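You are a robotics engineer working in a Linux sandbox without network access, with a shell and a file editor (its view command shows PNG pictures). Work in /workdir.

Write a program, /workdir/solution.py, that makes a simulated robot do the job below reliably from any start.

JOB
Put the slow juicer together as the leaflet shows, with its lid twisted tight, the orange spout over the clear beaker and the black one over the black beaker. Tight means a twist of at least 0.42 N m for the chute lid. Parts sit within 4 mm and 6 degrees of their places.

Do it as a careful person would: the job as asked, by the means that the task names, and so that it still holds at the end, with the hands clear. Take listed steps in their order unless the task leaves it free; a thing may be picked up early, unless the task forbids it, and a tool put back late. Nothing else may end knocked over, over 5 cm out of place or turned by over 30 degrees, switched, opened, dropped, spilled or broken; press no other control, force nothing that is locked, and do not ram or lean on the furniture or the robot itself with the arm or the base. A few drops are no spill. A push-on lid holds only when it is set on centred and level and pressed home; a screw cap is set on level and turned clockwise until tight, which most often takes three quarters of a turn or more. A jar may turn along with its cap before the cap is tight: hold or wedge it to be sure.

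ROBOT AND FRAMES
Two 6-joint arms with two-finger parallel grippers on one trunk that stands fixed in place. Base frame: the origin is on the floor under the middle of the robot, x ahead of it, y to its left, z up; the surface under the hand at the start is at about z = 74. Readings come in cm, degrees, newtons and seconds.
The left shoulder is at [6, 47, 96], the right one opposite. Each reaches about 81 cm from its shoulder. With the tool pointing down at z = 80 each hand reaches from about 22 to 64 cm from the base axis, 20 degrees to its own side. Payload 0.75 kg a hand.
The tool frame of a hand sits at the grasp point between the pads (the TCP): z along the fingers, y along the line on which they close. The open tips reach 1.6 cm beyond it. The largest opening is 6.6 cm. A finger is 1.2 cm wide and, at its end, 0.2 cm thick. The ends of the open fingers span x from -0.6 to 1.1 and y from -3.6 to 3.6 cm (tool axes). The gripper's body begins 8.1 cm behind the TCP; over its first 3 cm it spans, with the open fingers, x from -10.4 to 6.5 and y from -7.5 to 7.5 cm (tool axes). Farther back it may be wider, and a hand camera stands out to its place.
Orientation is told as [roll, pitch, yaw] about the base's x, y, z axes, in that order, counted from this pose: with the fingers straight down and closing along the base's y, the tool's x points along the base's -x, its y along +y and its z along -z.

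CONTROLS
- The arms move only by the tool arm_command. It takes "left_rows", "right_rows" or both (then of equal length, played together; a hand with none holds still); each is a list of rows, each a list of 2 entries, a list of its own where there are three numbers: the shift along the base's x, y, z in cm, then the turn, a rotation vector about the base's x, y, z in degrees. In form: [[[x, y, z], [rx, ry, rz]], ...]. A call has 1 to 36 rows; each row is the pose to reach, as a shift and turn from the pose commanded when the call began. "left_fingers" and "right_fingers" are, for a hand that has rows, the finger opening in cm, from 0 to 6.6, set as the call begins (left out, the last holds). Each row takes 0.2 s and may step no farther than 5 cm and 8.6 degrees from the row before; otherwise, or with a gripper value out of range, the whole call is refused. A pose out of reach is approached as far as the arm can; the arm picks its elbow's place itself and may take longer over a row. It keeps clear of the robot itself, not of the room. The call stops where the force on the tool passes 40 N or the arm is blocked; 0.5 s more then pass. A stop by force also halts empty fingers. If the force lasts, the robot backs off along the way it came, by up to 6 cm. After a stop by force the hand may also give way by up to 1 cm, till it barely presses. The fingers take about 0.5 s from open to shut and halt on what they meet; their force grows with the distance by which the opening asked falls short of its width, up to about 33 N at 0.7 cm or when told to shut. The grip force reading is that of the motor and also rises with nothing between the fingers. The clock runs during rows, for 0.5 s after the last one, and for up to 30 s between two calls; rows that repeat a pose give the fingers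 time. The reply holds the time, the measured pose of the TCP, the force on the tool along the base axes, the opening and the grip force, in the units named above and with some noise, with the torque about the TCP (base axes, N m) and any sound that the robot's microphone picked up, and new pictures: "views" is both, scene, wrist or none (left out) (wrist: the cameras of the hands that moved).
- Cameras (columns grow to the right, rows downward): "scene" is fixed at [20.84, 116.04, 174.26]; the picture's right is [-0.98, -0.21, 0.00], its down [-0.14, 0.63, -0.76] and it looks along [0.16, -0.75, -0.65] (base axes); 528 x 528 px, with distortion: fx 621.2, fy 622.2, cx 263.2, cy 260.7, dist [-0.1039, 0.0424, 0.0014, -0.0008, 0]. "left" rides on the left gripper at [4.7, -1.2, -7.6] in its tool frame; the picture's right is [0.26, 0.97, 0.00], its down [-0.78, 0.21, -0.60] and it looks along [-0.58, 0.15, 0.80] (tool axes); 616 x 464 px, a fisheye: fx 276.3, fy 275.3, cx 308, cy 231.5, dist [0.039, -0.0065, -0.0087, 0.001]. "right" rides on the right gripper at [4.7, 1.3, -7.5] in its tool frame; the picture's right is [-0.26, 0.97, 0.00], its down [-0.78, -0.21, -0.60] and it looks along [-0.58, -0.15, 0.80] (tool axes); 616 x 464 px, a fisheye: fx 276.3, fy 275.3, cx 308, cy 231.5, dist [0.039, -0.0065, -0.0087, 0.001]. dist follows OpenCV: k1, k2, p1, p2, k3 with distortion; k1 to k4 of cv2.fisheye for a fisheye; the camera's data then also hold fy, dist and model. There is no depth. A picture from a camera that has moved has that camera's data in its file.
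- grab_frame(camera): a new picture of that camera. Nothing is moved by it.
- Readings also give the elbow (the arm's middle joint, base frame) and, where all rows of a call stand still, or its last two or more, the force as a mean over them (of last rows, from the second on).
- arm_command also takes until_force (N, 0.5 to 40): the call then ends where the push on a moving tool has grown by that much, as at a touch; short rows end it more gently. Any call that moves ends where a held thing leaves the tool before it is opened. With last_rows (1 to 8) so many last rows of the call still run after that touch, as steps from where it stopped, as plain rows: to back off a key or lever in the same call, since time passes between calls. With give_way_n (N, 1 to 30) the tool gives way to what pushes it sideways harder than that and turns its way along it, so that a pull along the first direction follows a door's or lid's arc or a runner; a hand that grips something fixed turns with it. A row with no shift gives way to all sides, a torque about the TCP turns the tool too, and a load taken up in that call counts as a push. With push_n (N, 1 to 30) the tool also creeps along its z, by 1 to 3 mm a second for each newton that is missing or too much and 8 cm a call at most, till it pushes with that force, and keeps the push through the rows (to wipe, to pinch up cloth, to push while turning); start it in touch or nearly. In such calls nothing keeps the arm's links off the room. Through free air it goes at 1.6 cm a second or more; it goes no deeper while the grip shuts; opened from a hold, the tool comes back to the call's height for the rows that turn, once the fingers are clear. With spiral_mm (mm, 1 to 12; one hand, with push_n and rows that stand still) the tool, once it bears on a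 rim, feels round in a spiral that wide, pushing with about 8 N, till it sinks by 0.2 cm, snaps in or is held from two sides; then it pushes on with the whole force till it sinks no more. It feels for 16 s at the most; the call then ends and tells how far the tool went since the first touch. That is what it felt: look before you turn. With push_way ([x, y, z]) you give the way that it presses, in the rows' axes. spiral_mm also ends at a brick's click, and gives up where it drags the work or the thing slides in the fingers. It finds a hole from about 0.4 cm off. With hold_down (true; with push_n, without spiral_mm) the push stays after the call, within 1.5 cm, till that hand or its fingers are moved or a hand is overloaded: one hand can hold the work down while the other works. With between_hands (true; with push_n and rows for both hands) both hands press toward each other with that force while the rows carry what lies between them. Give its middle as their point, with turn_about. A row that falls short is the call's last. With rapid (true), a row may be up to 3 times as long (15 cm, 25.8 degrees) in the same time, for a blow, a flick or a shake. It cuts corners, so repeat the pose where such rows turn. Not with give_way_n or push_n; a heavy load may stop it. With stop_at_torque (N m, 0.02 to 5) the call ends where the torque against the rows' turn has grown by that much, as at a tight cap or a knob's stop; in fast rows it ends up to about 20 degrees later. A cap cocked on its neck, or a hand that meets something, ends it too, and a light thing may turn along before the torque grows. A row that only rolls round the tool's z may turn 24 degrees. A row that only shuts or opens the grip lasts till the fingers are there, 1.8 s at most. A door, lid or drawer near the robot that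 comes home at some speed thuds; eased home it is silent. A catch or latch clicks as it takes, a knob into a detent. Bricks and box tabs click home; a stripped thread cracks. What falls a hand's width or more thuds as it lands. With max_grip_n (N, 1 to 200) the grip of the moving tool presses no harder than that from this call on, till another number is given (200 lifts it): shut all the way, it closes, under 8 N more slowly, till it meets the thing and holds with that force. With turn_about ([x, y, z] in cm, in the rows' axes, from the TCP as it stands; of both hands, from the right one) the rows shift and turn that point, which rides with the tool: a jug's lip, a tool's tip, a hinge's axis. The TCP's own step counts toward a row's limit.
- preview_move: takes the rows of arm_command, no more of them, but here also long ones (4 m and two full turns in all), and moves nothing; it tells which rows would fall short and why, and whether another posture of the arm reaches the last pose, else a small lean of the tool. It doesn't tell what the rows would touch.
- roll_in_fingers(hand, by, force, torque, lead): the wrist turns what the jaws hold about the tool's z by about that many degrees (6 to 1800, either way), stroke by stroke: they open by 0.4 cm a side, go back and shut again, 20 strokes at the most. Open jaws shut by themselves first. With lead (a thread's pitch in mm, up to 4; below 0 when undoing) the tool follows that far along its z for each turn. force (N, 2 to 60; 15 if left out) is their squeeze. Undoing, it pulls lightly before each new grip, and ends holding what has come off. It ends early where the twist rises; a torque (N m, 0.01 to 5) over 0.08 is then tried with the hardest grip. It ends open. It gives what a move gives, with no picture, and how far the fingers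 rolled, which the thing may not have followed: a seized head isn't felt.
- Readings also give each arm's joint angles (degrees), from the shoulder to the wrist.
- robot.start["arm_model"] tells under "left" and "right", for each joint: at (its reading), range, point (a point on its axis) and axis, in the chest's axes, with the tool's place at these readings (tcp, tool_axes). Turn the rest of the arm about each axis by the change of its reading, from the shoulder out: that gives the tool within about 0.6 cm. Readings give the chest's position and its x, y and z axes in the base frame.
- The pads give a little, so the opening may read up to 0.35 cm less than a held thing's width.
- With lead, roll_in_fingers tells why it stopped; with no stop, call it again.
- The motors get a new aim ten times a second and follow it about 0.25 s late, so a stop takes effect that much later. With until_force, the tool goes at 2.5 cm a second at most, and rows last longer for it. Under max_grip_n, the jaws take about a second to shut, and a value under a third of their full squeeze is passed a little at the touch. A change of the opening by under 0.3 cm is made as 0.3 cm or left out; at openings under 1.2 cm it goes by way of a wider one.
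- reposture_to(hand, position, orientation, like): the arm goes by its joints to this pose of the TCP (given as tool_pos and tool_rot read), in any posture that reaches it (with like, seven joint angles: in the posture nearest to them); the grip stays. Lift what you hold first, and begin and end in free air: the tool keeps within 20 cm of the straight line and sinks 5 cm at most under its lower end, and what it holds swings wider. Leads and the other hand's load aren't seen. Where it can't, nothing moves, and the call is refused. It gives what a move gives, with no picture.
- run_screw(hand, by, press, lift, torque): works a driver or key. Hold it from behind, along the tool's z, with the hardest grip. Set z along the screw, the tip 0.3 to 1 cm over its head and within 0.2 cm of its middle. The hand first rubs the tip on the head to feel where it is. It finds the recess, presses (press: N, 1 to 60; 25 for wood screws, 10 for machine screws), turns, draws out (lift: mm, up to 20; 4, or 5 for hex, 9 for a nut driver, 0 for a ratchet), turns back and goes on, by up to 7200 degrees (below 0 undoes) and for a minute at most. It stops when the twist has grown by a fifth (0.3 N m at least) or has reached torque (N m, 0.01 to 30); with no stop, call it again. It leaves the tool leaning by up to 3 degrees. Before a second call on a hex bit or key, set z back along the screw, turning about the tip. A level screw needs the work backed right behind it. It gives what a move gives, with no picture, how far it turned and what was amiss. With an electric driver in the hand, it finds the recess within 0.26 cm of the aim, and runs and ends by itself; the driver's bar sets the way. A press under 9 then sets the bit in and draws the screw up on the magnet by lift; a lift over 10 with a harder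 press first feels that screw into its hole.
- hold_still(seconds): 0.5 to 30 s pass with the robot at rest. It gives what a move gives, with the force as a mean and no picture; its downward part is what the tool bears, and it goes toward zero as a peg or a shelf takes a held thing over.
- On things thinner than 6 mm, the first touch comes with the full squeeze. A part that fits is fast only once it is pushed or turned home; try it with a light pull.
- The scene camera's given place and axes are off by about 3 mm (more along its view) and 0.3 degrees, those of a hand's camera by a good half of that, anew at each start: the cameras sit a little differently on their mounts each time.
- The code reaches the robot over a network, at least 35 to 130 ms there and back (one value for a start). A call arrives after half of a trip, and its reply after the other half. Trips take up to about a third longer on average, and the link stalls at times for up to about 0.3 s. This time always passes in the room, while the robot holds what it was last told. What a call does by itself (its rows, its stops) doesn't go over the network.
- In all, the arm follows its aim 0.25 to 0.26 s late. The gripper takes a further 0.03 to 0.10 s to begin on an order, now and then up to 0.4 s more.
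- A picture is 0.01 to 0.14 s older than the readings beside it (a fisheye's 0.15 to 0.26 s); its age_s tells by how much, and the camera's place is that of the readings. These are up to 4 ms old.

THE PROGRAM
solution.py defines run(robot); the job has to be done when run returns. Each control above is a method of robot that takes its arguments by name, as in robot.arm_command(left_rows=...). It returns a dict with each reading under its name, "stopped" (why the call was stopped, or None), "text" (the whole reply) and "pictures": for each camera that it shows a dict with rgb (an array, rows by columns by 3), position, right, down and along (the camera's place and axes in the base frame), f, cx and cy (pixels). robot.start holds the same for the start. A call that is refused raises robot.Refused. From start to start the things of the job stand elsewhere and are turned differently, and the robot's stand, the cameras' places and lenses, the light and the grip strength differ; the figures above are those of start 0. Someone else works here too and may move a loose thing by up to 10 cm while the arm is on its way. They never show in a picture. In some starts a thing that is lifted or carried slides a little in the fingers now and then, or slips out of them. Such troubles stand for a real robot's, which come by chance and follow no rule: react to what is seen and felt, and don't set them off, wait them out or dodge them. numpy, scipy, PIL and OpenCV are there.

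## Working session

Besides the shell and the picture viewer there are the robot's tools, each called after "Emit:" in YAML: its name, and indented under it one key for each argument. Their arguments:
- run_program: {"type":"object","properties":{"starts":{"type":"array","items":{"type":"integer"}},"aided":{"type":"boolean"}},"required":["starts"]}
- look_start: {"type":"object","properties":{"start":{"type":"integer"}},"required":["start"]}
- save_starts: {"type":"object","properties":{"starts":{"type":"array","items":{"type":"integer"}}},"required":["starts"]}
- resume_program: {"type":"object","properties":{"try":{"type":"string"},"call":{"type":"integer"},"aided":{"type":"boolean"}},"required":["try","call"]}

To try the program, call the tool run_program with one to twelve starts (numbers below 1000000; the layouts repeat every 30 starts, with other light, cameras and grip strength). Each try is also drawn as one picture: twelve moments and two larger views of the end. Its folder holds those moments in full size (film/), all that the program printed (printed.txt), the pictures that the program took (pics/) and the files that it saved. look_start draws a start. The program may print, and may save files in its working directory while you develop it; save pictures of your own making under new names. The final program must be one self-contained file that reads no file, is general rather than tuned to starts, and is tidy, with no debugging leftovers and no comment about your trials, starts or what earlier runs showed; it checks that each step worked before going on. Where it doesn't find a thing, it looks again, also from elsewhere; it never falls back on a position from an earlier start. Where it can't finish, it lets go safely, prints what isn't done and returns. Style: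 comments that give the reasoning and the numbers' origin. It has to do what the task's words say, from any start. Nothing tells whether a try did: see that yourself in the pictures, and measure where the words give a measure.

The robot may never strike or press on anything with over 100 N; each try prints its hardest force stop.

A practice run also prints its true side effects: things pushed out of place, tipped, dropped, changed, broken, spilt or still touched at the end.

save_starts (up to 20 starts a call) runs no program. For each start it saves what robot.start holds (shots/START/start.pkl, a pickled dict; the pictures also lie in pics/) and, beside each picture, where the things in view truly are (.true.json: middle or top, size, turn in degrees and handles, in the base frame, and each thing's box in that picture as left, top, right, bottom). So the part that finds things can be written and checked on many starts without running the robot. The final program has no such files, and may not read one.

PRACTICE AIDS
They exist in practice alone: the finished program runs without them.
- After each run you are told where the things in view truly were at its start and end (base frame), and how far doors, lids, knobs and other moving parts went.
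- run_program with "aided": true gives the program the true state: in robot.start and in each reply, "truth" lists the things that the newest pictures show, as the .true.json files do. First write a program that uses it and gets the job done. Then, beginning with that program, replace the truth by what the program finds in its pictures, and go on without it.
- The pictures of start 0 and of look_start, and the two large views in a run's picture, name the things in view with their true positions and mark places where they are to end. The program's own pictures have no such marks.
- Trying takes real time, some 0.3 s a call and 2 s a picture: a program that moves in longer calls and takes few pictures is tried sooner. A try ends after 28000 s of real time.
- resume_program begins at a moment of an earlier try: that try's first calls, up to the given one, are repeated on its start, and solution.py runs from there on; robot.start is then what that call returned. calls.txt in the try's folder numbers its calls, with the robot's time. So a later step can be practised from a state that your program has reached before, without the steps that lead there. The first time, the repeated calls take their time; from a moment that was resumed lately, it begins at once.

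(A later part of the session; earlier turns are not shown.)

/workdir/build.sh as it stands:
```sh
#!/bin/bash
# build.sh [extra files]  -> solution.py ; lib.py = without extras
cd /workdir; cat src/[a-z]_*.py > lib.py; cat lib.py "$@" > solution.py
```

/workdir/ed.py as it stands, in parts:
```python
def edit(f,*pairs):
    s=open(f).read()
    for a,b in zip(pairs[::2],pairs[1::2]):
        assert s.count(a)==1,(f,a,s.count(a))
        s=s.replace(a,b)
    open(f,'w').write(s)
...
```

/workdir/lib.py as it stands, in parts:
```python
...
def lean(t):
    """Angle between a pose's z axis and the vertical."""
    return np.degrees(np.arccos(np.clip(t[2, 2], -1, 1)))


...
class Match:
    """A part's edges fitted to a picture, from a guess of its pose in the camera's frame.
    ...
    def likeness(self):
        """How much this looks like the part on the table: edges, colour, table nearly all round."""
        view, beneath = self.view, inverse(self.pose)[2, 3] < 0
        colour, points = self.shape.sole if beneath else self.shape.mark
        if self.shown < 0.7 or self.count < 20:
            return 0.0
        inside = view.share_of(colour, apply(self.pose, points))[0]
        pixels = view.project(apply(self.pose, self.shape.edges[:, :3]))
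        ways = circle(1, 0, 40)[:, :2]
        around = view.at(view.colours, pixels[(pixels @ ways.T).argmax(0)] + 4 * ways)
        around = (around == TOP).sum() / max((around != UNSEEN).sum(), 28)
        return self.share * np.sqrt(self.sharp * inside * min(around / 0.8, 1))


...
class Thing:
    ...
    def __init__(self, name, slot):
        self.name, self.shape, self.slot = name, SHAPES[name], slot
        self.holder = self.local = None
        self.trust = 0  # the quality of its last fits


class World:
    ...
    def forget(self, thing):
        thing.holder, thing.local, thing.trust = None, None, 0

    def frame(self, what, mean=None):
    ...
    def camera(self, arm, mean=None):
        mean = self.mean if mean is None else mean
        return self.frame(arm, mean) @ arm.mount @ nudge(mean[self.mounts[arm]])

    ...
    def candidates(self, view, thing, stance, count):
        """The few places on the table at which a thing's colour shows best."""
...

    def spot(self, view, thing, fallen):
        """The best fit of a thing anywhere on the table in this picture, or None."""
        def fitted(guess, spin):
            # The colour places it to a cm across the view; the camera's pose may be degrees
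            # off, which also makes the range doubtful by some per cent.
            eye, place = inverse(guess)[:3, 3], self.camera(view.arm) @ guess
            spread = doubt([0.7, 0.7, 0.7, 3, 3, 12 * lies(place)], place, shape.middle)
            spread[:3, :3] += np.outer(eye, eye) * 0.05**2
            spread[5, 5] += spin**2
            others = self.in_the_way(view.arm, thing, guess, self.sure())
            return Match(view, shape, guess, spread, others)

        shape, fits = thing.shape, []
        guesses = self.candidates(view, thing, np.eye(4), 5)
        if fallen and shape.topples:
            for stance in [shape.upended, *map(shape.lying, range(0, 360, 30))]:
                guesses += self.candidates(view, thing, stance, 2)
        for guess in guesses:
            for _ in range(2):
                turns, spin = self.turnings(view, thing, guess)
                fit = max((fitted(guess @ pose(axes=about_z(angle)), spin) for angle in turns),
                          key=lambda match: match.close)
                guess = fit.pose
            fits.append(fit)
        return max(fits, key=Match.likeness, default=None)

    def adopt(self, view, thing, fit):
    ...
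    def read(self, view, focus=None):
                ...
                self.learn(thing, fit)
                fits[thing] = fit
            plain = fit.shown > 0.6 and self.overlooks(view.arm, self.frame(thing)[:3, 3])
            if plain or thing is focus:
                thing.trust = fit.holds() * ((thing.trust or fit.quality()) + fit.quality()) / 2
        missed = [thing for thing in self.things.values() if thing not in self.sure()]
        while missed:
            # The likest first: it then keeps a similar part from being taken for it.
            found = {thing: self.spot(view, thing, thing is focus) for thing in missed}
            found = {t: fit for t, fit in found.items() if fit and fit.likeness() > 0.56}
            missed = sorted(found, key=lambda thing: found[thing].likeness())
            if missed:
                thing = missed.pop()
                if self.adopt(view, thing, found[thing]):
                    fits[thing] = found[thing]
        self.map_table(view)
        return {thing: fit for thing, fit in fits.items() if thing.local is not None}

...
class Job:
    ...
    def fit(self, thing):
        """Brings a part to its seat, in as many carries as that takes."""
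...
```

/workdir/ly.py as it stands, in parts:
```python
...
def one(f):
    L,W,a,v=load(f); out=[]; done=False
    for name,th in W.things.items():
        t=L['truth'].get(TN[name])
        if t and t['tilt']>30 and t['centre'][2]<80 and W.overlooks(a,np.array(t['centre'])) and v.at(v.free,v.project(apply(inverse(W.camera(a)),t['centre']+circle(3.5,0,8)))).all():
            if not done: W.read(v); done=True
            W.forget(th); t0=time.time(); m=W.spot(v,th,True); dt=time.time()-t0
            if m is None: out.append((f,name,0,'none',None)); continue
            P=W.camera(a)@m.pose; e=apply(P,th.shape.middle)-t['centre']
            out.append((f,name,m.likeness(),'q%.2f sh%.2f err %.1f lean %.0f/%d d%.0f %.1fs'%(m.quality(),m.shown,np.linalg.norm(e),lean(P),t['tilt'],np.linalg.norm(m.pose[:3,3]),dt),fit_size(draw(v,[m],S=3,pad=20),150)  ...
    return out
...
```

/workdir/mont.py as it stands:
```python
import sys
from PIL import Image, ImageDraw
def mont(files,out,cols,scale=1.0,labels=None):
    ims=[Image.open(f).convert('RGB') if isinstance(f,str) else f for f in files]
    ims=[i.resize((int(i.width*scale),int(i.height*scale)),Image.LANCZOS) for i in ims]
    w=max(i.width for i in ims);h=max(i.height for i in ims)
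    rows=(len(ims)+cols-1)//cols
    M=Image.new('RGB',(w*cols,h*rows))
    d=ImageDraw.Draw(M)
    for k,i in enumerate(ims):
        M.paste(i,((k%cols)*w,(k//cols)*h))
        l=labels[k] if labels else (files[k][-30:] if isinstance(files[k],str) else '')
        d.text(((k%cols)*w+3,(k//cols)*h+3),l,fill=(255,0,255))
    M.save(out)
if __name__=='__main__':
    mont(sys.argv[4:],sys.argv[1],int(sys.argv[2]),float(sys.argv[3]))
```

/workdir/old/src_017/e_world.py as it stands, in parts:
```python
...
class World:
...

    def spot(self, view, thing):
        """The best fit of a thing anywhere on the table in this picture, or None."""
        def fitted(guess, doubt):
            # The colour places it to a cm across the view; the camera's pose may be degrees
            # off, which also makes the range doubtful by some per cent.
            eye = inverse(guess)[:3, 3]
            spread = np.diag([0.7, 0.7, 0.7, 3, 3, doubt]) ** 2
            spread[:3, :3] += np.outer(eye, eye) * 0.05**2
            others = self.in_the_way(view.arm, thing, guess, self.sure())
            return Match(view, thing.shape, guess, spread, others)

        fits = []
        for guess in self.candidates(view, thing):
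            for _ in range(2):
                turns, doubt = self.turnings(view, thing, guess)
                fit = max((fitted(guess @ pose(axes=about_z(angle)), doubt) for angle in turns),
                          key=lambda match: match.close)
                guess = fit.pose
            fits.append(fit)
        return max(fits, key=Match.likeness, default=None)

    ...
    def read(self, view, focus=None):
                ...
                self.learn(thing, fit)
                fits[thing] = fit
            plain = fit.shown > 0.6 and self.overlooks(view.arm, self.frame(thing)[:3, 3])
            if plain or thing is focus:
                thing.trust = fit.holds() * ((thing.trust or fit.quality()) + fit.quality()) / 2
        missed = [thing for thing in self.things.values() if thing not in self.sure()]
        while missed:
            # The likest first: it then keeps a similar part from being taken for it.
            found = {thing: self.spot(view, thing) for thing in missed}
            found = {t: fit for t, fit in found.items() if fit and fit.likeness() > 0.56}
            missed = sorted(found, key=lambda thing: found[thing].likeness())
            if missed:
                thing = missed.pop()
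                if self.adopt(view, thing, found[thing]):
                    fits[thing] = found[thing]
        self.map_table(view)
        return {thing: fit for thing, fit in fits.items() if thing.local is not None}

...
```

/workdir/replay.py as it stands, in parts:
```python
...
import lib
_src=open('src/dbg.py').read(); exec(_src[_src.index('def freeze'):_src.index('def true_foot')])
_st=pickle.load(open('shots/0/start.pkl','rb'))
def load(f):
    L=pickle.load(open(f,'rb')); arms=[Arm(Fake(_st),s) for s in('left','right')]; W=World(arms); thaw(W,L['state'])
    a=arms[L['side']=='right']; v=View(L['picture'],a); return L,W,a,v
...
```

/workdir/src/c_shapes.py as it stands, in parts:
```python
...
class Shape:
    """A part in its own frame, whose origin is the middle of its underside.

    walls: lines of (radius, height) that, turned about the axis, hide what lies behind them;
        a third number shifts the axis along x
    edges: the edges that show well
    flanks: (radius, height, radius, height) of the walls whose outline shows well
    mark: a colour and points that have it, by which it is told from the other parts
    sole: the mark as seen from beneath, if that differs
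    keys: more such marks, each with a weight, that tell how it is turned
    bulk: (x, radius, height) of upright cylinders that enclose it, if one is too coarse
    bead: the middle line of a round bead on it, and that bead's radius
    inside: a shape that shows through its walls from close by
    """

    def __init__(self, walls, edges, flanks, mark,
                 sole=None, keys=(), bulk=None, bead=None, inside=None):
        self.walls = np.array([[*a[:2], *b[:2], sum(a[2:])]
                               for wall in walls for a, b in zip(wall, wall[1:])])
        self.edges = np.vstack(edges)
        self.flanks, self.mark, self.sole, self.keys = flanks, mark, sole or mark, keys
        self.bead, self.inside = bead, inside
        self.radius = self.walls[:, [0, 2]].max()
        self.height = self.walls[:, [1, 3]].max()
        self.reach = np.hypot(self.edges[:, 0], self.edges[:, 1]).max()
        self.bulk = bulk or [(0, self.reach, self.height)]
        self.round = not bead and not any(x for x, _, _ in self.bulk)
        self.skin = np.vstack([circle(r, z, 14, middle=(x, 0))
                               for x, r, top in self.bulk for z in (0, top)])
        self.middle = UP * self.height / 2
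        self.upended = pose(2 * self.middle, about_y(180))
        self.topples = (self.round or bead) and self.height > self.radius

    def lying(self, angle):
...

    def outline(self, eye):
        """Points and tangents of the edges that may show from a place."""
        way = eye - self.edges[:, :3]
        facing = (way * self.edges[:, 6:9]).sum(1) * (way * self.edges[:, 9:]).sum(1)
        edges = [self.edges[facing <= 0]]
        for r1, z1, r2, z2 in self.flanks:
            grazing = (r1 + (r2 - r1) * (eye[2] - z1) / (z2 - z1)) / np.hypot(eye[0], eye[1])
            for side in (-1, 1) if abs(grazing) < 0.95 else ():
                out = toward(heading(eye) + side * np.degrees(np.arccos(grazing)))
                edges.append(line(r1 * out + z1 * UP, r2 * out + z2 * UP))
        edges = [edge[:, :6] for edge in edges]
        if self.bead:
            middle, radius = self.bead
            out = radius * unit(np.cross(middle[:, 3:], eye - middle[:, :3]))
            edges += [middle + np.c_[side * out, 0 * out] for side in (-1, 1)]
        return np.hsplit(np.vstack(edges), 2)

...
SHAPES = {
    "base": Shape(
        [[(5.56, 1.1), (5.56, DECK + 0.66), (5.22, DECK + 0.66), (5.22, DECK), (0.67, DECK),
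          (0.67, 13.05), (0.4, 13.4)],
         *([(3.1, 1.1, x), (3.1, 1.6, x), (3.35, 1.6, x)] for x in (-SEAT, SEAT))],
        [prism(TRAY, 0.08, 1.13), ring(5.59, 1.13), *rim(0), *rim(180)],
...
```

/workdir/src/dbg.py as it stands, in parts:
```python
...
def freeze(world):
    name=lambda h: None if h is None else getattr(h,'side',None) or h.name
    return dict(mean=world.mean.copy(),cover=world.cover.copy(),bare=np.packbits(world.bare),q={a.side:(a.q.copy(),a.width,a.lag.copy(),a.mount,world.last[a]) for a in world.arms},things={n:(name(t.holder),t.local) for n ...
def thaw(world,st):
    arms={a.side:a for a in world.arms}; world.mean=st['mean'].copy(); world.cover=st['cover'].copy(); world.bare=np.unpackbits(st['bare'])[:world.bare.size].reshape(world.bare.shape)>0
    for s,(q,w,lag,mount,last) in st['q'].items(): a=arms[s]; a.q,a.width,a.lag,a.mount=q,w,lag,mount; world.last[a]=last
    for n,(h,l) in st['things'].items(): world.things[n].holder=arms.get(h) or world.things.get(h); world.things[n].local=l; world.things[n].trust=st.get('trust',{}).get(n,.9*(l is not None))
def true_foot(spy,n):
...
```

```bash
cd /workdir && for s in 31 37; do echo "#### $s"; grep -v "^    \[" runs/021_start$s/log.txt | cut -c1-190 | tail -n +9 | head -42; done
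```

```text
#### 31
== [25] pulp beaker: left tilt 20 az 69>-100 cost 1.6 
  [29] t51 look l:pulp84/85 | rel [12.84 46.49  3.29] lean 0.0 err [ 0.54 -0.21 -0.06] truelean 0
  [32] t54 look l:pulp87/91 | rel [12.83 46.50  3.29] lean 0.0 err [ 0.53 -0.20 -0.06] truelean 0
INJECTED DROP pulp beaker
Trying again: dropped
  [42] t71 look l:base95/95 pulp100/96 | rel [ 9.04 43.32  2.90] lean 88.5 err [ 0.34  0.02 -0.05] truelean 90
== [42] pulp beaker: left tilt 73 az -138>-130 cost 14.8 [27.40 20.60]
  [45] t80 look l:pulp91/84 | rel [ 9.02 43.23  2.87] lean 88.7 err [ 0.32 -0.07 -0.08] truelean 90
  [48] t83 look l:pulp88/92 | rel [ 9.02 43.22  2.85] lean 88.7 err [ 0.32 -0.08 -0.10] truelean 90
  [53] t89 look l:pulp100/100 | rel [ 9.14 43.26  5.89] lean 90.0 err [ 0.44 -0.04  0.14] truelean 90 w5.47
  [56] t98 look l:pulp94/94 | rel [-16.28   2.93   6.27] lean 0.5 err [-0.28  0.03  0.12] truelean 179 w5.47
  [59] t100 look l:pulp85/87 | rel [-15.81   2.78   4.91] lean 1.3 err [-0.31 -0.02  0.06] truelean 179 w5.47
   [64] down (0, 0) 0.2(1,0,-1|6) 0.2(1,2,-6|13) 0.2(1,2,-11|21) F [-4.20  3.40 21.00]
  [69] t109 look l:base92/91 pulp92/86 | rel [-15.64   2.65   3.28] lean 0.0 err [-0.14  0.05 -0.07] truelean 180
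== [69] pulp beaker: left tilt 20 az -159>-100 cost 2.1 
  [72] t114 look l:base83/85 pulp95/97 | rel [-15.77   2.63   3.28] lean 179.9 err [-0.07  0.13 -0.07] truelean 180
Trying again: the pulp beaker has moved
== [74] pulp beaker: left tilt 20 az -179>-90 cost inf 
Trying again: no hand can bring the pulp beaker to its place
  [79] t128 look l:base93/93
  [82] t134 look l:base94/95
  [85] t139 look l:base89/89 pulp86/74 | rel [-6.59 61.14  2.91] lean 95.8 err [ 9.11 58.64 -0.44] truelean 180
== [85] pulp beaker: left tilt 56 az 167>-100 cost 7.7 
  [88] t145 look l: | rel [-6.60 61.15  2.91] lean 95.9 err [ 9.10 58.65 -0.44] truelean 180
Trying again: the pulp beaker is not where it was
  [93] t156 look l:base96/95
  [96] t160 look l:base92/91
  [99] t165 look l:base88/91 pulp87/77 | rel [-6.88 61.18  2.93] lean 95.8 err [ 8.82 58.68 -0.42] truelean 180
== [99] pulp beaker: left tilt 56 az 167>-100 cost 7.1 
  [102] t172 look l:pulp74/76 | rel [-5.19 62.21  3.03] lean 96.4 err [10.51 59.71 -0.32] truelean 180
  [105] t176 look l:pulp74/69 | rel [-4.05 62.37  3.19] lean 100.3 err [11.65 59.87 -0.16] truelean 180
Trying again: the pulp beaker has moved
== [108] pulp beaker: left tilt 66 az 155>-120 cost 8.8 [26.80 20.60]
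  [111] t185 look l:pulp79/77 | rel [-4.29 62.22  3.15] lean 99.7 err [11.41 59.72 -0.20] truelean 180
  [114] t189 look l:pulp69/69 | rel [-4.21 62.05  3.18] lean 99.9 err [11.49 59.55 -0.17] truelean 180
Trying again: the fingers have not closed well on the pulp beaker
== [123] pulp beaker: left tilt 66 az 160>-120 cost 9.3 [26.80 20.60]
  [126] t207 look l:pulp81/76 | rel [-4.53 62.20  3.24] lean 99.5 err [11.17 59.70 -0.11] truelean 180
  [129] t211 look l:pulp71/68 | rel [-4.36 62.16  3.26] lean 99.9 err [11.34 59.66 -0.09] truelean 180
Trying again: the fingers have not closed well on the pulp beaker
== [137] pulp beaker: left tilt 66 az 157>-120 cost 8.7 [26.80 20.60]
  [140] t227 look l:pulp78/78 | rel [-4.72 62.15  3.30] lean 99.3 err [10.98 59.65 -0.05] truelean 180
#### 37
== [25] pulp beaker: left tilt 20 az 39>-79 cost 1.0 
  [29] t58 look l:pulp93/94 | rel [12.93 43.68  3.29] lean 0.0 err [-0.17  0.08 -0.06] truelean 0
  [32] t60 look l:pulp90/91 | rel [12.93 43.69  3.29] lean 0.0 err [-0.17  0.09 -0.06] truelean 0
INJECTED DROP pulp beaker
Trying again: dropped
  [42] t76 look l:base98/100 pulp93/93 | rel [11.89 42.32  3.29] lean 180.0 err [-0.21  0.02 -0.06] truelean 0
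== [42] pulp beaker: left tilt 20 az -179>-89 cost inf 
Trying again: no hand can bring the pulp beaker to its place
  [47] t85 look l:base98/99 pulp99/99 | rel [12.15 42.51  3.29] lean 180.0 err [ 0.05  0.21 -0.06] truelean 0
== [47] pulp beaker: left tilt 20 az 179>-89 cost inf 
Trying again: no hand can bring the pulp beaker to its place
  [52] t93 look l:base97/98 pulp99/99 | rel [12.16 42.51  3.29] lean 180.0 err [ 0.06  0.21 -0.06] truelean 0
== [52] pulp beaker: left tilt 20 az 179>-89 cost inf 
Trying again: no hand can bring the pulp beaker to its place
  [57] t101 look l:base97/98 pulp100/98 | rel [12.13 42.45  3.29] lean 180.0 err [ 0.03  0.15 -0.06] truelean 0
== [57] pulp beaker: left tilt 20 az 179>-89 cost inf 
Trying again: no hand can bring the pulp beaker to its place
  [62] t109 look l:base98/98 pulp98/98 | rel [12.15 42.50  3.29] lean 180.0 err [ 0.05  0.20 -0.06] truelean 0
== [62] pulp beaker: left tilt 20 az 179>-89 cost inf 
Trying again: no hand can bring the pulp beaker to its place
  [67] t117 look l:base98/98 pulp99/98 | rel [12.16 42.47  3.29] lean 180.0 err [ 0.06  0.17 -0.06] truelean 0
== [67] pulp beaker: left tilt 20 az 179>-89 cost inf 
Trying again: no hand can bring the pulp beaker to its place
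  [72] t126 look l:base98/99 pulp99/99 | rel [12.19 42.50  3.29] lean 180.0 err [ 0.09  0.20 -0.06] truelean 0
== [72] pulp beaker: left tilt 20 az 179>-89 cost inf 
Trying again: no hand can bring the pulp beaker to its place
  [77] t134 look l:base99/99 pulp99/99 | rel [12.14 42.49  3.29] lean 180.0 err [ 0.04  0.19 -0.06] truelean 0
== [77] pulp beaker: left tilt 20 az 179>-89 cost inf 
Trying again: no hand can bring the pulp beaker to its place
  [82] t142 look l:base98/98 pulp99/99 | rel [12.15 42.47  3.29] lean 180.0 err [ 0.05  0.17 -0.06] truelean 0
== [82] pulp beaker: left tilt 20 az 179>-89 cost inf 
Trying again: no hand can bring the pulp beaker to its place
Stopped: the pulp beaker is not in its place. Not done: pulp beaker, juice beaker, seal, chamber, cage, strainer, auger, lid, funnel, pusher.
END calls 87 t 154
```

```bash
cd /workdir && grep -l "left the tool" runs/*/log.txt runs/*/printed.txt 2>/dev/null; for f in $(grep -l "left the tool" runs/01[0-7]*/log.txt); do echo "## $f"; grep -B4 -A4 "left the tool" $f | cut -c1-170; done | head -90
```

```text
runs/015_start46/log.txt
runs/016_start50/log.txt
runs/016_start54/log.txt
runs/017_start67/log.txt
runs/018_start36/log.txt
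## runs/015_start46/log.txt
  [25] t42 look r:base96/93
== [25] pulp beaker: left tilt 20 az 60>-79 cost 1.2 
  [29] t49 look l:pulp100/98 | rel [ 5.00 37.98  3.29] lean 0.1 err [-0.00 -0.02 -0.06] truelean 0
  [32] t52 look l:pulp100/100 | rel [ 5.00 37.98  3.29] lean 0.1 err [ 0.00 -0.02 -0.06] truelean 0
  [37] STOPPED stopped in row 4 (left hand): the held thing left the tool; the commanded pose is now the measured one
Trying again: the left hand was stopped: stopped in row 4 (left hand): the held thing left the tool; the commanded pose is now the measured one
  [42] t67 look l:base98/96 pulp97/98 | rel [ 4.54 38.72  3.29] lean 0.0 err [ 0.04  0.02 -0.06] truelean 0
== [42] pulp beaker: left tilt 20 az 59>-80 cost 1.2 
  [45] t73 look l:pulp100/100 | rel [ 4.58 38.71  3.29] lean 0.0 err [ 0.08  0.01 -0.06] truelean 0
  [48] t76 look l:pulp99/100 | rel [11.50 34.74  3.29] lean 0.0 err [ 0.10 -0.16 -0.06] truelean 0
## runs/016_start50/log.txt
Trying again: the fingers have not closed well on the strainer
== [306] strainer: left tilt 20 az -34>-39 cost 0.7 
  [309] t410 look l:base95/96 cham92/86 pulp72/66 juic76/71 stra85/91 | rel [-0.94 -0.17 14.19] lean 2.6 err [-0.94 -0.17  0.84] truelean 0
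  [312] t414 look l:base83/88 cham92/90 juic75/69 stra74/76 | rel [-0.85 -0.19 13.91] lean 3.0 err [-0.85 -0.19  0.56] truelean 0
  [320] STOPPED stopped in row 5 (left hand): the held thing left the tool; the commanded pose is now the measured one
Trying again: the left hand was stopped: stopped in row 5 (left hand): the held thing left the tool; the commanded pose is now the measured one
  [325] t429 look l:base92/94 cham70/80 pulp67/75 juic79/76 seal95/85
  [328] t433 look l:base98/98 cham80/83 cage77/86
  [331] t437 look l:base90/91
  [334] t441 look l:base87/84 cham92/88 cage71/71 pulp78/71
## runs/016_start54/log.txt
== [130] chamber: left tilt 20 az -127>-30 cost 1.1 
  [133] t190 look l:base88/92 cham88/88 | rel [-7.87 26.08  3.74] lean 0.0 err [ 0.23  0.08 -0.01] truelean 0 yaw 172.4/173.0
  [136] t193 look l:cham92/92 | rel [-7.87 26.08  3.74] lean 0.0 err [ 0.23  0.08 -0.01] truelean 0 yaw 172.5/173.0
  [141] t198 look l:cham81/81 | rel [-8.01 25.29  4.50] lean 5.2 err [ 0.29 -0.01 -0.05] truelean 5 yaw 174.3/177.0 w0.22
  [142] STOPPED stopped in row 5 (left hand): the held thing left the tool; the commanded pose is now the measured one
Trying again: the left hand was stopped: stopped in row 5 (left hand): the held thing left the tool; the commanded pose is now the measured one
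  [147] t209 look l:base96/94 pulp92/86 seal94/96
  [150] t214 look l:base86/88 pulp91/90 juic92/82 seal88/90
  [153] t218 look l:
  [156] t222 look l:base87/83 pulp86/80 seal87/85
## runs/017_start67/log.txt
== [272] auger: right tilt 30 az 97>49 cost 1.4 
  [275] t347 look r:base94/88 cham92/88 juic91/87 auge88/85 | rel [ -6.91 -48.33   3.81] lean 0.3 err [-0.21  0.07 -0.04] truelean 0 yaw 153.6/129.0
  [278] t350 look r:base93/87 cham92/86 juic86/80 auge90/88 | rel [ -6.92 -48.37   3.81] lean 0.3 err [-0.22  0.03 -0.04] truelean 0 yaw 152.6/129.0
  [283] t356 look r:base96/88 auge89/89 | rel [ -7.01 -48.65   6.93] lean 1.1 err [-0.21 -0.25 -0.02] truelean 0 yaw 138.2/130.0 w1.48
  [284] STOPPED stopped in row 7 (right hand): the held thing left the tool; the commanded pose is now the measured one
  [284] NOTE heard thud
Trying again: the right hand did not get there: stopped in row 7 (right hand): the held thing left the tool; the commanded pose is now the measured one
  [289] t368 look r:base91/86 cham86/85 stra84/90 pulp74/67 juic90/85 auge88/77 | rel [ -0.33 -47.56   3.83] lean 0.0 err [-0.13  0.34 -0.02] truelean 0 yaw 132.8/139.0
== [289] auger: right tilt 30 az 92>50 cost 1.3 
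  [292] t375 look r:base93/89 cham95/85 juic89/87 auge94/88 | rel [ -0.53 -47.76   3.81] lean 0.3 err [-0.33  0.14 -0.04] truelean 0 yaw 161.6/139.0
  [295] t379 look r:base95/86 cham93/80 juic81/78 auge90/86 | rel [ -0.50 -47.77   3.81] lean 0.3 err [-0.30  0.13 -0.04] truelean 0 yaw 161.0/139.0
```

```bash
cd /workdir && for s in 33 35; do echo "#### $s"; grep -E "^==|Trying|INJ|SEATED|STOP|NOTE|Stopped" runs/021_start$s/log.txt | cut -c1-150 | head -75; done
```

```text
#### 33
== [25] pulp beaker: left tilt 20 az 99>-79 cost 1.7 
INJECTED DROP pulp beaker
Trying again: dropped
== [42] pulp beaker: left tilt 45 az -89>-69 cost 6.1 
   SEATED pulp beaker off [-0.04  0.01  0.02] lean 0.2 yaw 19.9 | true [48.0, 12.1, 78.5] tilt 0 yaw 164.0
== [71] juice beaker: right tilt 20 az 150>80 cost 1.8 
INJECTED DROP juice beaker
Trying again: dropped
== [97] juice beaker: right tilt 66 az 164>100 cost 7.1 
Trying again: the juice beaker is not where it was
== [137] juice beaker: left tilt 20 az -9>-90 cost inf 
Trying again: no hand can bring the juice beaker to its place
== [151] juice beaker: right tilt 66 az 164>100 cost 7.9 
Trying again: the juice beaker is not where it was
== [201] juice beaker: left tilt 20 az 19>-89 cost inf 
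Trying again: no hand can bring the juice beaker to its place
== [228] juice beaker: right tilt 66 az 164>100 cost 9.4 
Trying again: the juice beaker is not where it was
== [239] juice beaker: left tilt 20 az 173>-89 cost inf 
Trying again: no hand can bring the juice beaker to its place
== [247] juice beaker: left tilt 20 az 172>-89 cost inf 
Trying again: no hand can bring the juice beaker to its place
== [294] juice beaker: left tilt 20 az 19>-89 cost inf 
Trying again: no hand can bring the juice beaker to its place
== [321] juice beaker: right tilt 66 az 164>100 cost 7.1 
Trying again: the juice beaker is not where it was
Stopped: the juice beaker is not in its place. Not done: juice beaker, seal, chamber, cage, strainer, auger, lid, funnel, pusher.
#### 35
== [25] pulp beaker: left tilt 20 az 19>-80 cost 1.0 
INJECTED DROP pulp beaker
Trying again: dropped
== [43] pulp beaker: left tilt 20 az 179>-90 cost inf 
Trying again: no hand can bring the pulp beaker to its place
== [48] pulp beaker: left tilt 20 az 19>-80 cost 0.9 
   SEATED pulp beaker off [-0.15  0.06  0.02] lean 0.8 yaw -7.7 | true [53.1, 12.1, 78.5] tilt 0 yaw -133.0
== [79] juice beaker: right tilt 20 az 0>69 cost 1.2 
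INJECTED DROP juice beaker
Trying again: dropped
== [98] juice beaker: right tilt 20 az 0>69 cost 1.1 
   SEATED juice beaker off [0.02 0.11 0.03] lean 0.2 yaw 159.3 | true [53.1, -6.2, 78.5] tilt 0 yaw -92.0
== [141] seal: left tilt 30 az -149>-40 cost 1.3 
   SEATED seal off [0.04 0.05 0.02] lean 0.1 yaw -160.4 | true [53.0, 2.9, 84.0] tilt 0 yaw 92.0
== [181] chamber: left tilt 30 az -35>-40 cost 1.0 
   SEATED chamber off [0.02 0.08 0.01] lean 0.1 yaw -1.1 | true [53.1, 3.0, 87.2] tilt 0 yaw -91.0
== [220] cage: left tilt 30 az 0>-60 cost 0.7 
   SEATED cage off [ 0.07  0.00 -0.02] lean 0.7 yaw 30.4 | true [52.8, 2.9, 87.1] tilt 0 yaw -119.0
== [258] strainer: right tilt 45 az -59>39 cost 2.5 
  [275] NOTE heard thud
INJECTED DROP strainer
Trying again: dropped
== [280] strainer: right tilt 45 az -59>39 cost 2.5 
   SEATED strainer off [ 0.08 -0.09 -0.01] lean 0.3 yaw -168.0 | true [52.8, 3.0, 87.3] tilt 0 yaw 154.0
== [317] auger: right tilt 51 az 99>39 cost 8.8 
INJECTED DROP auger
Trying again: dropped
  [330] NOTE heard thud
Trying again: the auger is nowhere to be seen
Trying again: the auger is nowhere to be seen
Trying again: the auger is nowhere to be seen
Trying again: the auger is nowhere to be seen
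Trying again: the auger is nowhere to be seen
Trying again: the auger is nowhere to be seen
Trying again: the auger is nowhere to be seen
Trying again: the auger is nowhere to be seen
Trying again: the auger is nowhere to be seen
Stopped: the auger is not in its place. Not done: auger, lid, funnel, pusher.
```

```bash
cd /workdir && export OMP_NUM_THREADS=1 OPENBLAS_NUM_THREADS=1 && rm -f v/a.png && cat > raw.py <<'E'
import sys,pickle,glob
from dev import *
out=[];lab=[]
for a in sys.argv[2:]:
    s,n=a.split(':'); L=pickle.load(open('runs/%s_start%s/look%03d.pkl'%(sys.argv[1],s,int(n)),'rb')); im=Image.fromarray(np.asarray(L['picture']['rgb'],np.uint8)); out.append(im.crop((90,60,530,464))); lab.append(a)
mont(out,'v/a.png',3,1,labels=lab)
E
python raw.py 021 31:32 31:45 31:48 31:56 31:72 31:111 33:42 33:45 33:97
```

```text
(no output)
```

View /workdir/v/a.png

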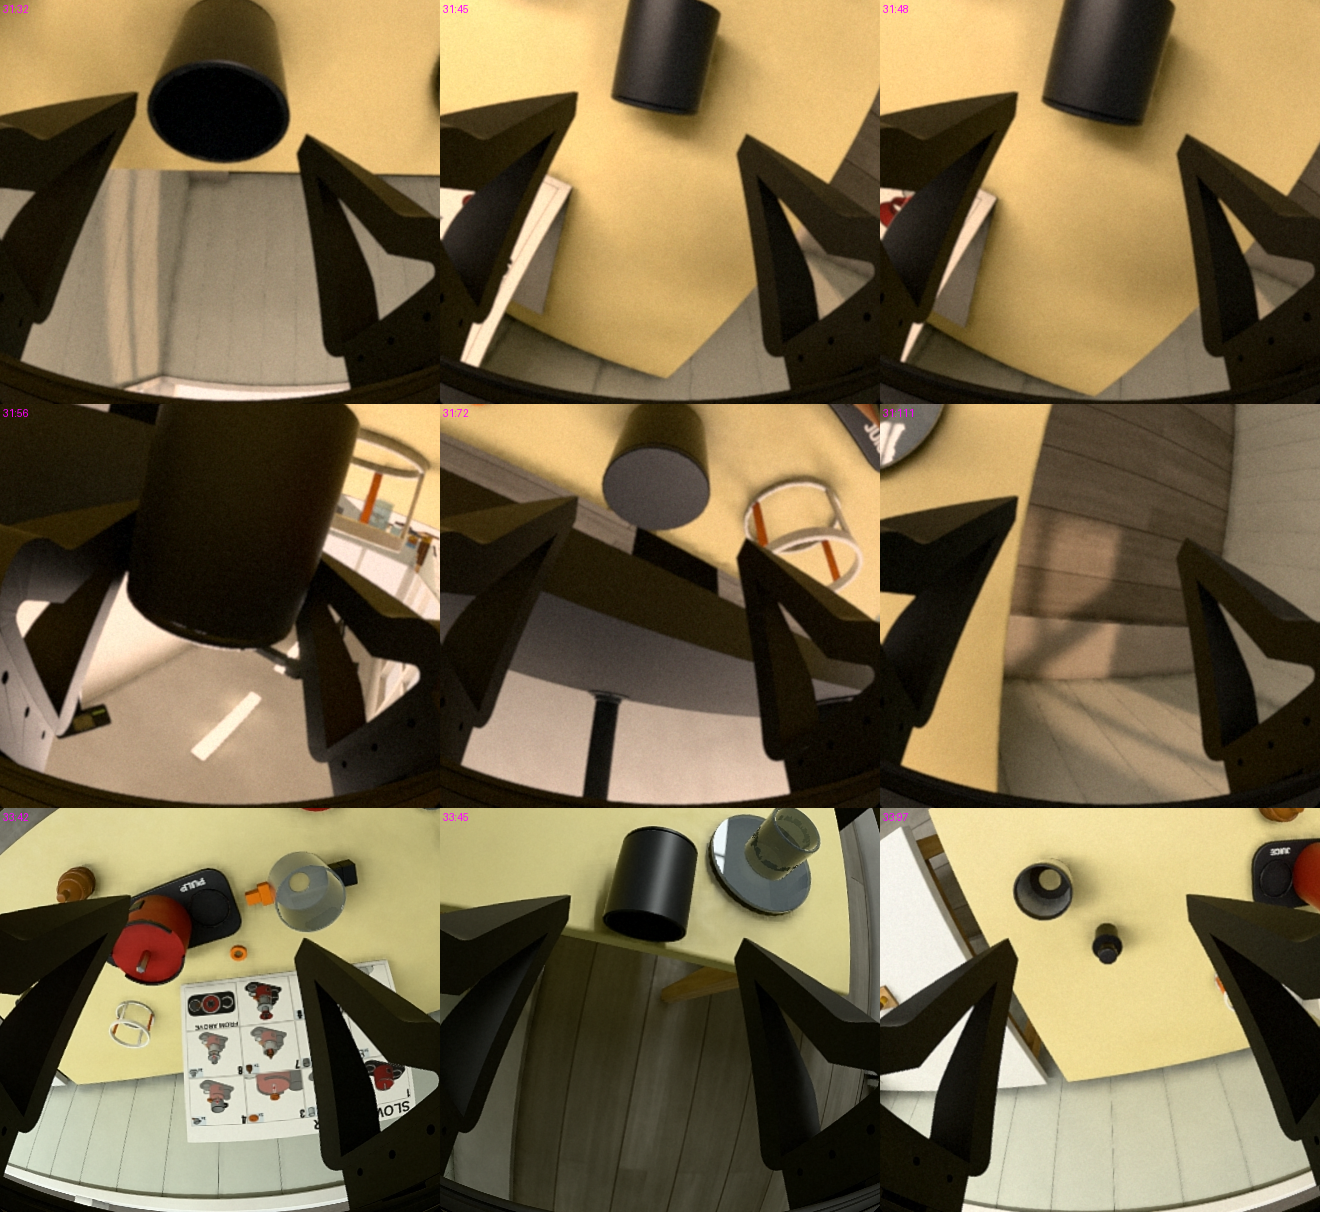

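```bash
cd /workdir && export OMP_NUM_THREADS=1 OPENBLAS_NUM_THREADS=1 && python - <<'E'
from ed import *
f='src/c_shapes.py'
edit(f,'    sole: the mark as seen from beneath, if that differs\n','    sole: its mark from beneath, if it may come to stand on its head\n')
edit(f,'self.flanks, self.mark, self.sole, self.keys = flanks, mark, sole or mark, keys','self.flanks, self.mark, self.sole, self.keys = flanks, mark, sole, keys')
edit(f,'''        self.topples = (self.round or bead) and self.height > self.radius
''','')
edit(f,'''    def outline(self, eye):
        """Points and tangents of the edges that may show''','''    def fallen(self):
        """Its poses on the table after a fall, other than upright. Flat parts stay upright."""
        slim = self.height > 1.6 * self.radius
        return [*map(self.lying, range(0, 360 * slim, 30)), *[self.upended] * bool(self.sole)]

    def outline(self, eye):
        """Points and tangents of the edges that may show''')
f='src/d_view.py'
edit(f,'colour, points = self.shape.sole if beneath else self.shape.mark','colour, points = beneath and self.shape.sole or self.shape.mark')
f='src/e_world.py'
edit(f,'''        self.trust = 0  # the quality of its last fits
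''','''        self.trust = 0  # the quality of its last fits
        self.fell = False  # it has slipped from a hand, and need not be upright
''')
edit(f,'''        thing.holder, thing.local, thing.trust = None, None, 0
''','''        thing.fell |= thing.holder in self.arms
        thing.holder, thing.local, thing.trust = None, None, 0
''')
edit(f,'def spot(self, view, thing, fallen):','def spot(self, view, thing):')
edit(f,'''        if fallen and shape.topples:
            for stance in [shape.upended, *map(shape.lying, range(0, 360, 30))]:
                guesses += self.candidates(view, thing, stance, 2)
''','''        for stance in shape.fallen() if thing.fell else ():
            guesses += self.candidates(view, thing, stance, 2)
''')
edit(f,'''            fits.append(fit)
        return max(fits, key=Match.likeness, default=None)
''','''            # Among so many more guesses a wrong one fits better, so they have to do more.
            fit.worth = fit.likeness() - 0.12 * (lean(self.camera(view.arm) @ fit.pose) > 30)
            fits.append(fit)
        return max(fits, key=lambda fit: fit.worth, default=None)
''')
edit(f,'''            found = {thing: self.spot(view, thing, thing is focus) for thing in missed}
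            found = {t: fit for t, fit in found.items() if fit and fit.likeness() > 0.56}
            missed = sorted(found, key=lambda thing: found[thing].likeness())
''','''            found = {thing: self.spot(view, thing) for thing in missed}
            found = {thing: fit for thing, fit in found.items() if fit and fit.worth > 0.56}
            missed = sorted(found, key=lambda thing: found[thing].worth)
''')
edit('src/dbg.py',"trust={n:t.trust for n,t in world.things.items()})","trust={n:t.trust for n,t in world.things.items()},fell=[n for n,t in world.things.items() if t.fell])")
edit('src/dbg.py',"world.things[n].local=l;","world.things[n].local=l; world.things[n].fell=n in st.get('fell',());")
edit('ly.py','W.forget(th); t0=time.time(); m=W.spot(v,th,True)','W.forget(th); th.fell=True; t0=time.time(); m=W.spot(v,th)')
E
sed -i 's/W.spot(v,th,[A-Za-z]*)/W.spot(v,th)/' one.py why.py; ./build.sh src/dbg.py src/drop_hook.txt; python -c "
from lib import *
for n,s in SHAPES.items(): print(n,len(s.fallen()),round(s.height/s.radius,2))"; time python ly.py 021 | cut -c1-110
```

```text
base 12 2.41
pulp beaker 12 2.26
juice beaker 12 2.26
seal 0 0.63
chamber 0 1.48
cage 0 1.4
strainer 13 1.68
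auger 12 3.02
lid 0 1.18
funnel 0 0.72
pusher 12 3.33
{'name': 'juice beaker', 'centre': [29.0, -25.7, 77.3], 'size': [5.9, 5.9, 6.6], 'yaw': -127.0, 'tilt': 0, 'fo
31 042 pulp beaker 0.97 q0.98 sh1.00 err 2.1 lean 88/90 d60 1.1s
31 045 pulp beaker 0.84 q0.94 sh1.00 err 0.5 lean 92/90 d18 1.1s
31 048 pulp beaker 0.85 q0.95 sh1.00 err 0.6 lean 88/90 d16 1.0s
31 072 pulp beaker 0.64 q0.78 sh1.00 err 0.3 lean 2/180 d20 1.1s
33 045 pulp beaker 0.86 q1.00 sh1.00 err 0.7 lean 90/90 d19 1.1s
33 048 pulp beaker 0.86 q0.99 sh1.00 err 0.8 lean 90/90 d12 1.1s
33 201 juice beaker 0.76 q0.95 sh0.93 err 2.8 lean 101/103 d69 1.3s
33 294 juice beaker 0.51 q0.73 sh0.95 err 3.1 lean 94/105 d70 1.2s
33 299 juice beaker 0.52 q0.87 sh1.00 err 6.8 lean 99/105 d74 1.3s
35 347 auger 0.00 q0.46 sh0.34 err 82.4 lean 91/90 d56 1.1s
35 360 auger 0.00 q0.47 sh0.32 err 81.5 lean 4/90 d59 3.7s
35 373 auger 0.00 none
35 393 auger 0.00 none
35 406 auger 0.00 q0.40 sh0.64 err 81.4 lean 2/90 d55 5.2s
35 419 auger 0.00 none
35 432 auger 0.00 q0.00 sh0.25 err 82.2 lean 5/90 d57 3.0s
35 453 auger 0.00 q0.00 sh0.00 err 84.2 lean 0/90 d59 0.4s
35 479 auger 0.00 none
35 492 auger 0.00 q0.00 sh0.21 err 80.0 lean 0/90 d62 3.2s
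35 513 auger 0.00 q0.00 sh0.00 err 84.3 lean 0/90 d60 0.4s
35 539 auger 0.00 none
35 552 auger 0.00 q0.00 sh0.04 err 83.8 lean 2/90 d56 2.9s
35 573 auger 0.00 none
35 586 auger 0.00 q0.00 sh0.28 err 80.6 lean 1/90 d56 4.6s
35 599 auger 0.00 none
35 612 auger 0.00 q0.00 sh0.18 err 82.4 lean 2/90 d59 3.1s
35 633 auger 0.00 q0.00 sh0.08 err 80.2 lean 90/90 d57 0.9s
35 659 auger 0.00 none
35 672 auger 0.00 q0.00 sh0.22 err 81.9 lean 3/90 d58 3.2s
35 693 auger 0.00 q0.50 sh0.41 err 75.5 lean 86/90 d48 0.6s
35 719 auger 0.00 none
35 732 auger 0.00 q0.00 sh0.21 err 82.3 lean 4/90 d57 3.1s
35 753 auger 0.00 none
35 779 auger 0.00 none
35 792 auger 0.00 q0.00 sh0.29 err 81.7 lean 6/90 d59 3.5s
35 813 auger 0.00 none
35 839 auger 0.00 none
35 852 auger 0.00 q0.00 sh0.07 err 83.7 lean 2/90 d59 2.9s
real	0m51.005s
user	1m38.474s
sys	0m0.869s
```

```bash
cd /workdir && sed -i "s/^DROP=.*/DROP={'strainer','auger','pusher'}/" src/drop_hook.txt && ./build.sh src/dbg.py src/drop_hook.txt
```

```text
(no output)
```

Emit:
run_program:
  starts: [34,36,38,42,43,44]
  aided: true

```text
start 34: the program ran to its end; ended at 733 s after 535 calls; force stops 0; side effects: none; picture: runs/022_start34/film.png
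truly, at the start (base frame, cm): juice beaker middle [29.9, -33.1, 77.3], turned 31.0 degrees; pulp beaker middle [34.5, 27.2, 77.3], turned 129.0 degrees; shaft seal middle [55.1, 33.9, 74.5], turned -112.0 degrees; juicing chamber middle [46.2, 23.3, 77.7], turned 89.0 degrees; wiper cage middle [62.6, -30.4, 77.2], turned 90.0 degrees; strainer cone middle [31.5, -17.7, 77.4], turned 37.0 degrees; auger middle [39.0, -37.4, 77.8], turned 162.0 degrees; feed funnel middle [31.9, 6.9, 75.7], turned -91.0 degrees; food pusher middle [42.3, -52.1, 77.9], turned -29.0 degrees; chute lid middle [40.6, 42.9, 77.3], turned 113.0 degrees; slow juicer base middle [48.0, -7.0, 80.7], turned -90.0 degrees
truly, at the end (base frame, cm): juice beaker middle [48.0, -16.1, 78.5], turned -30.0 degrees; pulp beaker middle [48.1, 2.1, 78.5], turned -130.0 degrees; juicing chamber middle [48.0, -7.1, 87.2], turned -93.0 degrees; feed funnel middle [48.0, -7.1, 97.3], turned -41.0 degrees; food pusher middle [48.1, -7.1, 96.4], turned -95.0 degrees; chute lid middle [48.0, -7.1, 93.5], turned 70.0 degrees
END calls 535 t 733

start 36: the program ran to its end; ended at 1537 s after 717 calls; force stops 0; side effects: none; picture: runs/022_start36/film.png
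truly, at the start (base frame, cm): juice beaker middle [55.1, -20.4, 77.3], turned 88.0 degrees; pulp beaker middle [58.9, 49.1, 77.3], turned -146.0 degrees; shaft seal middle [46.3, 37.0, 74.5], turned -137.0 degrees; juicing chamber middle [61.7, 36.5, 77.7], turned -175.0 degrees; wiper cage middle [44.8, -36.9, 77.2], turned 78.0 degrees; strainer cone middle [65.8, -25.4, 77.4], turned 40.0 degrees; auger middle [32.8, -7.8, 77.8], turned 118.0 degrees; feed funnel middle [38.4, 5.5, 75.7], turned 4.0 degrees; food pusher middle [57.9, -10.8, 77.9], turned -39.0 degrees; chute lid middle [40.8, 52.8, 77.3], turned -156.0 degrees; slow juicer base middle [53.0, 8.0, 80.7], turned -90.0 degrees
truly, at the end (base frame, cm): juice beaker middle [53.1, -1.2, 78.5], turned 86.0 degrees; pulp beaker middle [52.9, 17.1, 78.5], turned 113.0 degrees; juicing chamber middle [53.1, 7.9, 87.2], turned -90.0 degrees; wiper cage middle [53.1, 7.9, 87.1], turned 22.0 degrees; strainer cone middle [53.0, 7.9, 87.3], turned 44.0 degrees; auger middle [49.8, -9.5, 76.4], turned 67.0 degrees; feed funnel middle [38.4, 5.5, 75.7], turned 4.0 degrees; food pusher middle [57.9, -10.8, 77.9], turned -39.0 degrees; chute lid middle [40.8, 52.8, 77.3], turned -156.0 degrees
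END calls 717 t 1537

start 38: the program ran to its end; ended at 789 s after 454 calls; force stops 0; side effects: none; picture: runs/022_start38/film.png
truly, at the start (base frame, cm): juice beaker middle [53.3, -34.8, 77.3], turned -23.0 degrees; pulp beaker middle [51.2, 57.5, 77.3], turned -105.0 degrees; shaft seal middle [35.0, 46.8, 74.5], turned -69.0 degrees; juicing chamber middle [57.7, 35.5, 77.7], turned -139.0 degrees; wiper cage middle [62.8, -12.6, 77.2], turned -157.0 degrees; strainer cone middle [47.3, -19.7, 77.4], turned 21.0 degrees; auger middle [34.8, -10.1, 77.8], turned -125.0 degrees; feed funnel middle [33.2, 20.3, 75.7], turned 89.0 degrees; food pusher middle [29.1, -33.5, 77.9], turned -126.0 degrees; chute lid middle [34.8, 57.7, 77.3], turned 85.0 degrees; slow juicer base middle [48.0, 8.0, 80.7], turned -90.0 degrees
truly, at the end (base frame, cm): juice beaker middle [48.0, -1.1, 78.5], turned -42.0 degrees; pulp beaker middle [48.0, 17.1, 78.5], turned 61.0 degrees; juicing chamber middle [47.9, 8.1, 87.2], turned -90.0 degrees; wiper cage middle [47.8, 8.1, 87.1], turned -177.0 degrees; strainer cone middle [47.9, 8.1, 87.3], turned -60.0 degrees; auger middle [31.7, -26.3, 76.4], turned 127.0 degrees; feed funnel middle [33.2, 20.3, 75.7], turned 89.0 degrees; food pusher middle [28.4, -33.9, 77.9], turned -136.0 degrees; chute lid middle [34.8, 57.7, 77.3], turned 85.0 degrees
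END calls 454 t 789

start 42: the program ran to its end; ended at 480 s after 322 calls; force stops 0; side effects: none; picture: runs/022_start42/film.png
truly, at the start (base frame, cm): juice beaker middle [48.8, -26.2, 77.3], turned -83.0 degrees; pulp beaker middle [59.2, 30.3, 77.3], turned 102.0 degrees; shaft seal middle [39.0, 30.2, 74.5], turned 175.0 degrees; juicing chamber middle [49.5, 16.5, 77.7], turned 162.0 degrees; wiper cage middle [63.8, -16.1, 77.2], turned -61.0 degrees; strainer cone middle [53.7, -41.2, 77.4], turned 58.0 degrees; auger middle [29.2, -38.4, 77.8], turned -137.0 degrees; feed funnel middle [30.8, -11.2, 75.7], turned -174.0 degrees; food pusher middle [28.8, -27.6, 77.9], turned 172.0 degrees; chute lid middle [34.1, 41.2, 77.3], turned 24.0 degrees; slow juicer base middle [48.0, -7.0, 80.7], turned -90.0 degrees
truly, at the end (base frame, cm): juice beaker middle [48.0, -16.1, 78.5], turned 47.0 degrees; pulp beaker middle [48.1, 2.2, 78.5], turned 81.0 degrees; juicing chamber middle [47.8, -7.0, 87.2], turned -90.0 degrees; wiper cage middle [47.9, -7.1, 87.1], turned -45.0 degrees; strainer cone middle [47.9, -7.1, 87.3], turned 150.0 degrees; auger middle [45.9, -28.6, 76.7], turned 165.0 degrees; feed funnel middle [30.8, -11.2, 75.7], turned -174.0 degrees; food pusher middle [28.8, -27.6, 77.9], turned 172.0 degrees; chute lid middle [34.1, 41.2, 77.3], turned 24.0 degrees
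END calls 322 t 480

start 43: the program ran to its end; ended at 1406 s after 759 calls; force stops 0; side effects: none; picture: runs/022_start43/film.png
truly, at the start (base frame, cm): juice beaker middle [47.5, -19.7, 77.3], turned 148.0 degrees; pulp beaker middle [53.0, 48.3, 77.3], turned -1.0 degrees; shaft seal middle [37.8, 33.8, 74.5], turned -78.0 degrees; juicing chamber middle [48.1, 30.5, 77.7], turned -103.0 degrees; wiper cage middle [67.2, -25.4, 77.2], turned -23.0 degrees; strainer cone middle [34.0, -26.5, 77.4], turned 82.0 degrees; auger middle [31.9, -13.8, 77.8], turned -148.0 degrees; feed funnel middle [32.8, 19.5, 75.7], turned -44.0 degrees; food pusher middle [35.7, -5.0, 77.9], turned -111.0 degrees; chute lid middle [32.6, 49.4, 77.3], turned -96.0 degrees; slow juicer base middle [48.0, 3.0, 80.7], turned -90.0 degrees
truly, at the end (base frame, cm): juice beaker middle [48.0, -6.1, 78.5], turned -103.0 degrees; pulp beaker middle [48.0, 12.1, 78.5], turned -151.0 degrees; shaft seal middle [48.0, 2.9, 84.0], turned -147.0 degrees; juicing chamber middle [48.0, 2.9, 87.2], turned -88.0 degrees; wiper cage middle [48.0, 2.8, 87.1], turned 32.0 degrees; strainer cone middle [48.1, 2.8, 87.3], turned -13.0 degrees; auger middle [45.9, -23.0, 76.5], turned -117.0 degrees; feed funnel middle [32.8, 19.5, 75.7], turned -44.0 degrees; food pusher middle [35.7, -5.0, 77.9], turned -111.0 degrees; chute lid middle [32.6, 49.4, 77.3], turned -96.0 degrees
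END calls 759 t 1406

start 44: the program ran to its end; ended at 660 s after 392 calls; force stops 0; side effects: none; picture: runs/022_start44/film.png
truly, at the start (base frame, cm): juice beaker middle [40.5, -41.2, 77.3], turned 170.0 degrees; pulp beaker middle [30.6, 12.9, 77.3], turned -53.0 degrees; shaft seal middle [34.0, 32.8, 74.5], turned -24.0 degrees; juicing chamber middle [49.0, 21.8, 77.7], turned 166.0 degrees; wiper cage middle [38.6, -23.9, 77.2], turned -123.0 degrees; strainer cone middle [59.9, -35.5, 77.4], turned 46.0 degrees; auger middle [63.2, -21.1, 77.8], turned -46.0 degrees; feed funnel middle [32.7, 0.3, 75.7], turned 88.0 degrees; food pusher middle [43.4, -49.3, 77.9], turned 103.0 degrees; chute lid middle [48.1, 42.5, 77.3], turned 130.0 degrees; slow juicer base middle [48.0, -2.0, 80.7], turned -90.0 degrees
truly, at the end (base frame, cm): juice beaker middle [48.0, -11.1, 78.5], turned -21.0 degrees; pulp beaker middle [48.1, 7.2, 78.5], turned 1.0 degrees; juicing chamber middle [47.9, -1.9, 87.2], turned -92.0 degrees; wiper cage middle [47.9, -1.8, 87.1], turned -31.0 degrees; strainer cone middle [48.0, -1.8, 87.3], turned 125.0 degrees; auger middle [77.6, -24.4, 76.4], turned -136.0 degrees; feed funnel middle [32.7, 0.3, 75.7], turned 88.0 degrees; food pusher middle [43.4, -49.3, 77.9], turned 103.0 degrees; chute lid middle [48.1, 42.5, 77.3], turned 130.0 degrees
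END calls 392 t 660
```

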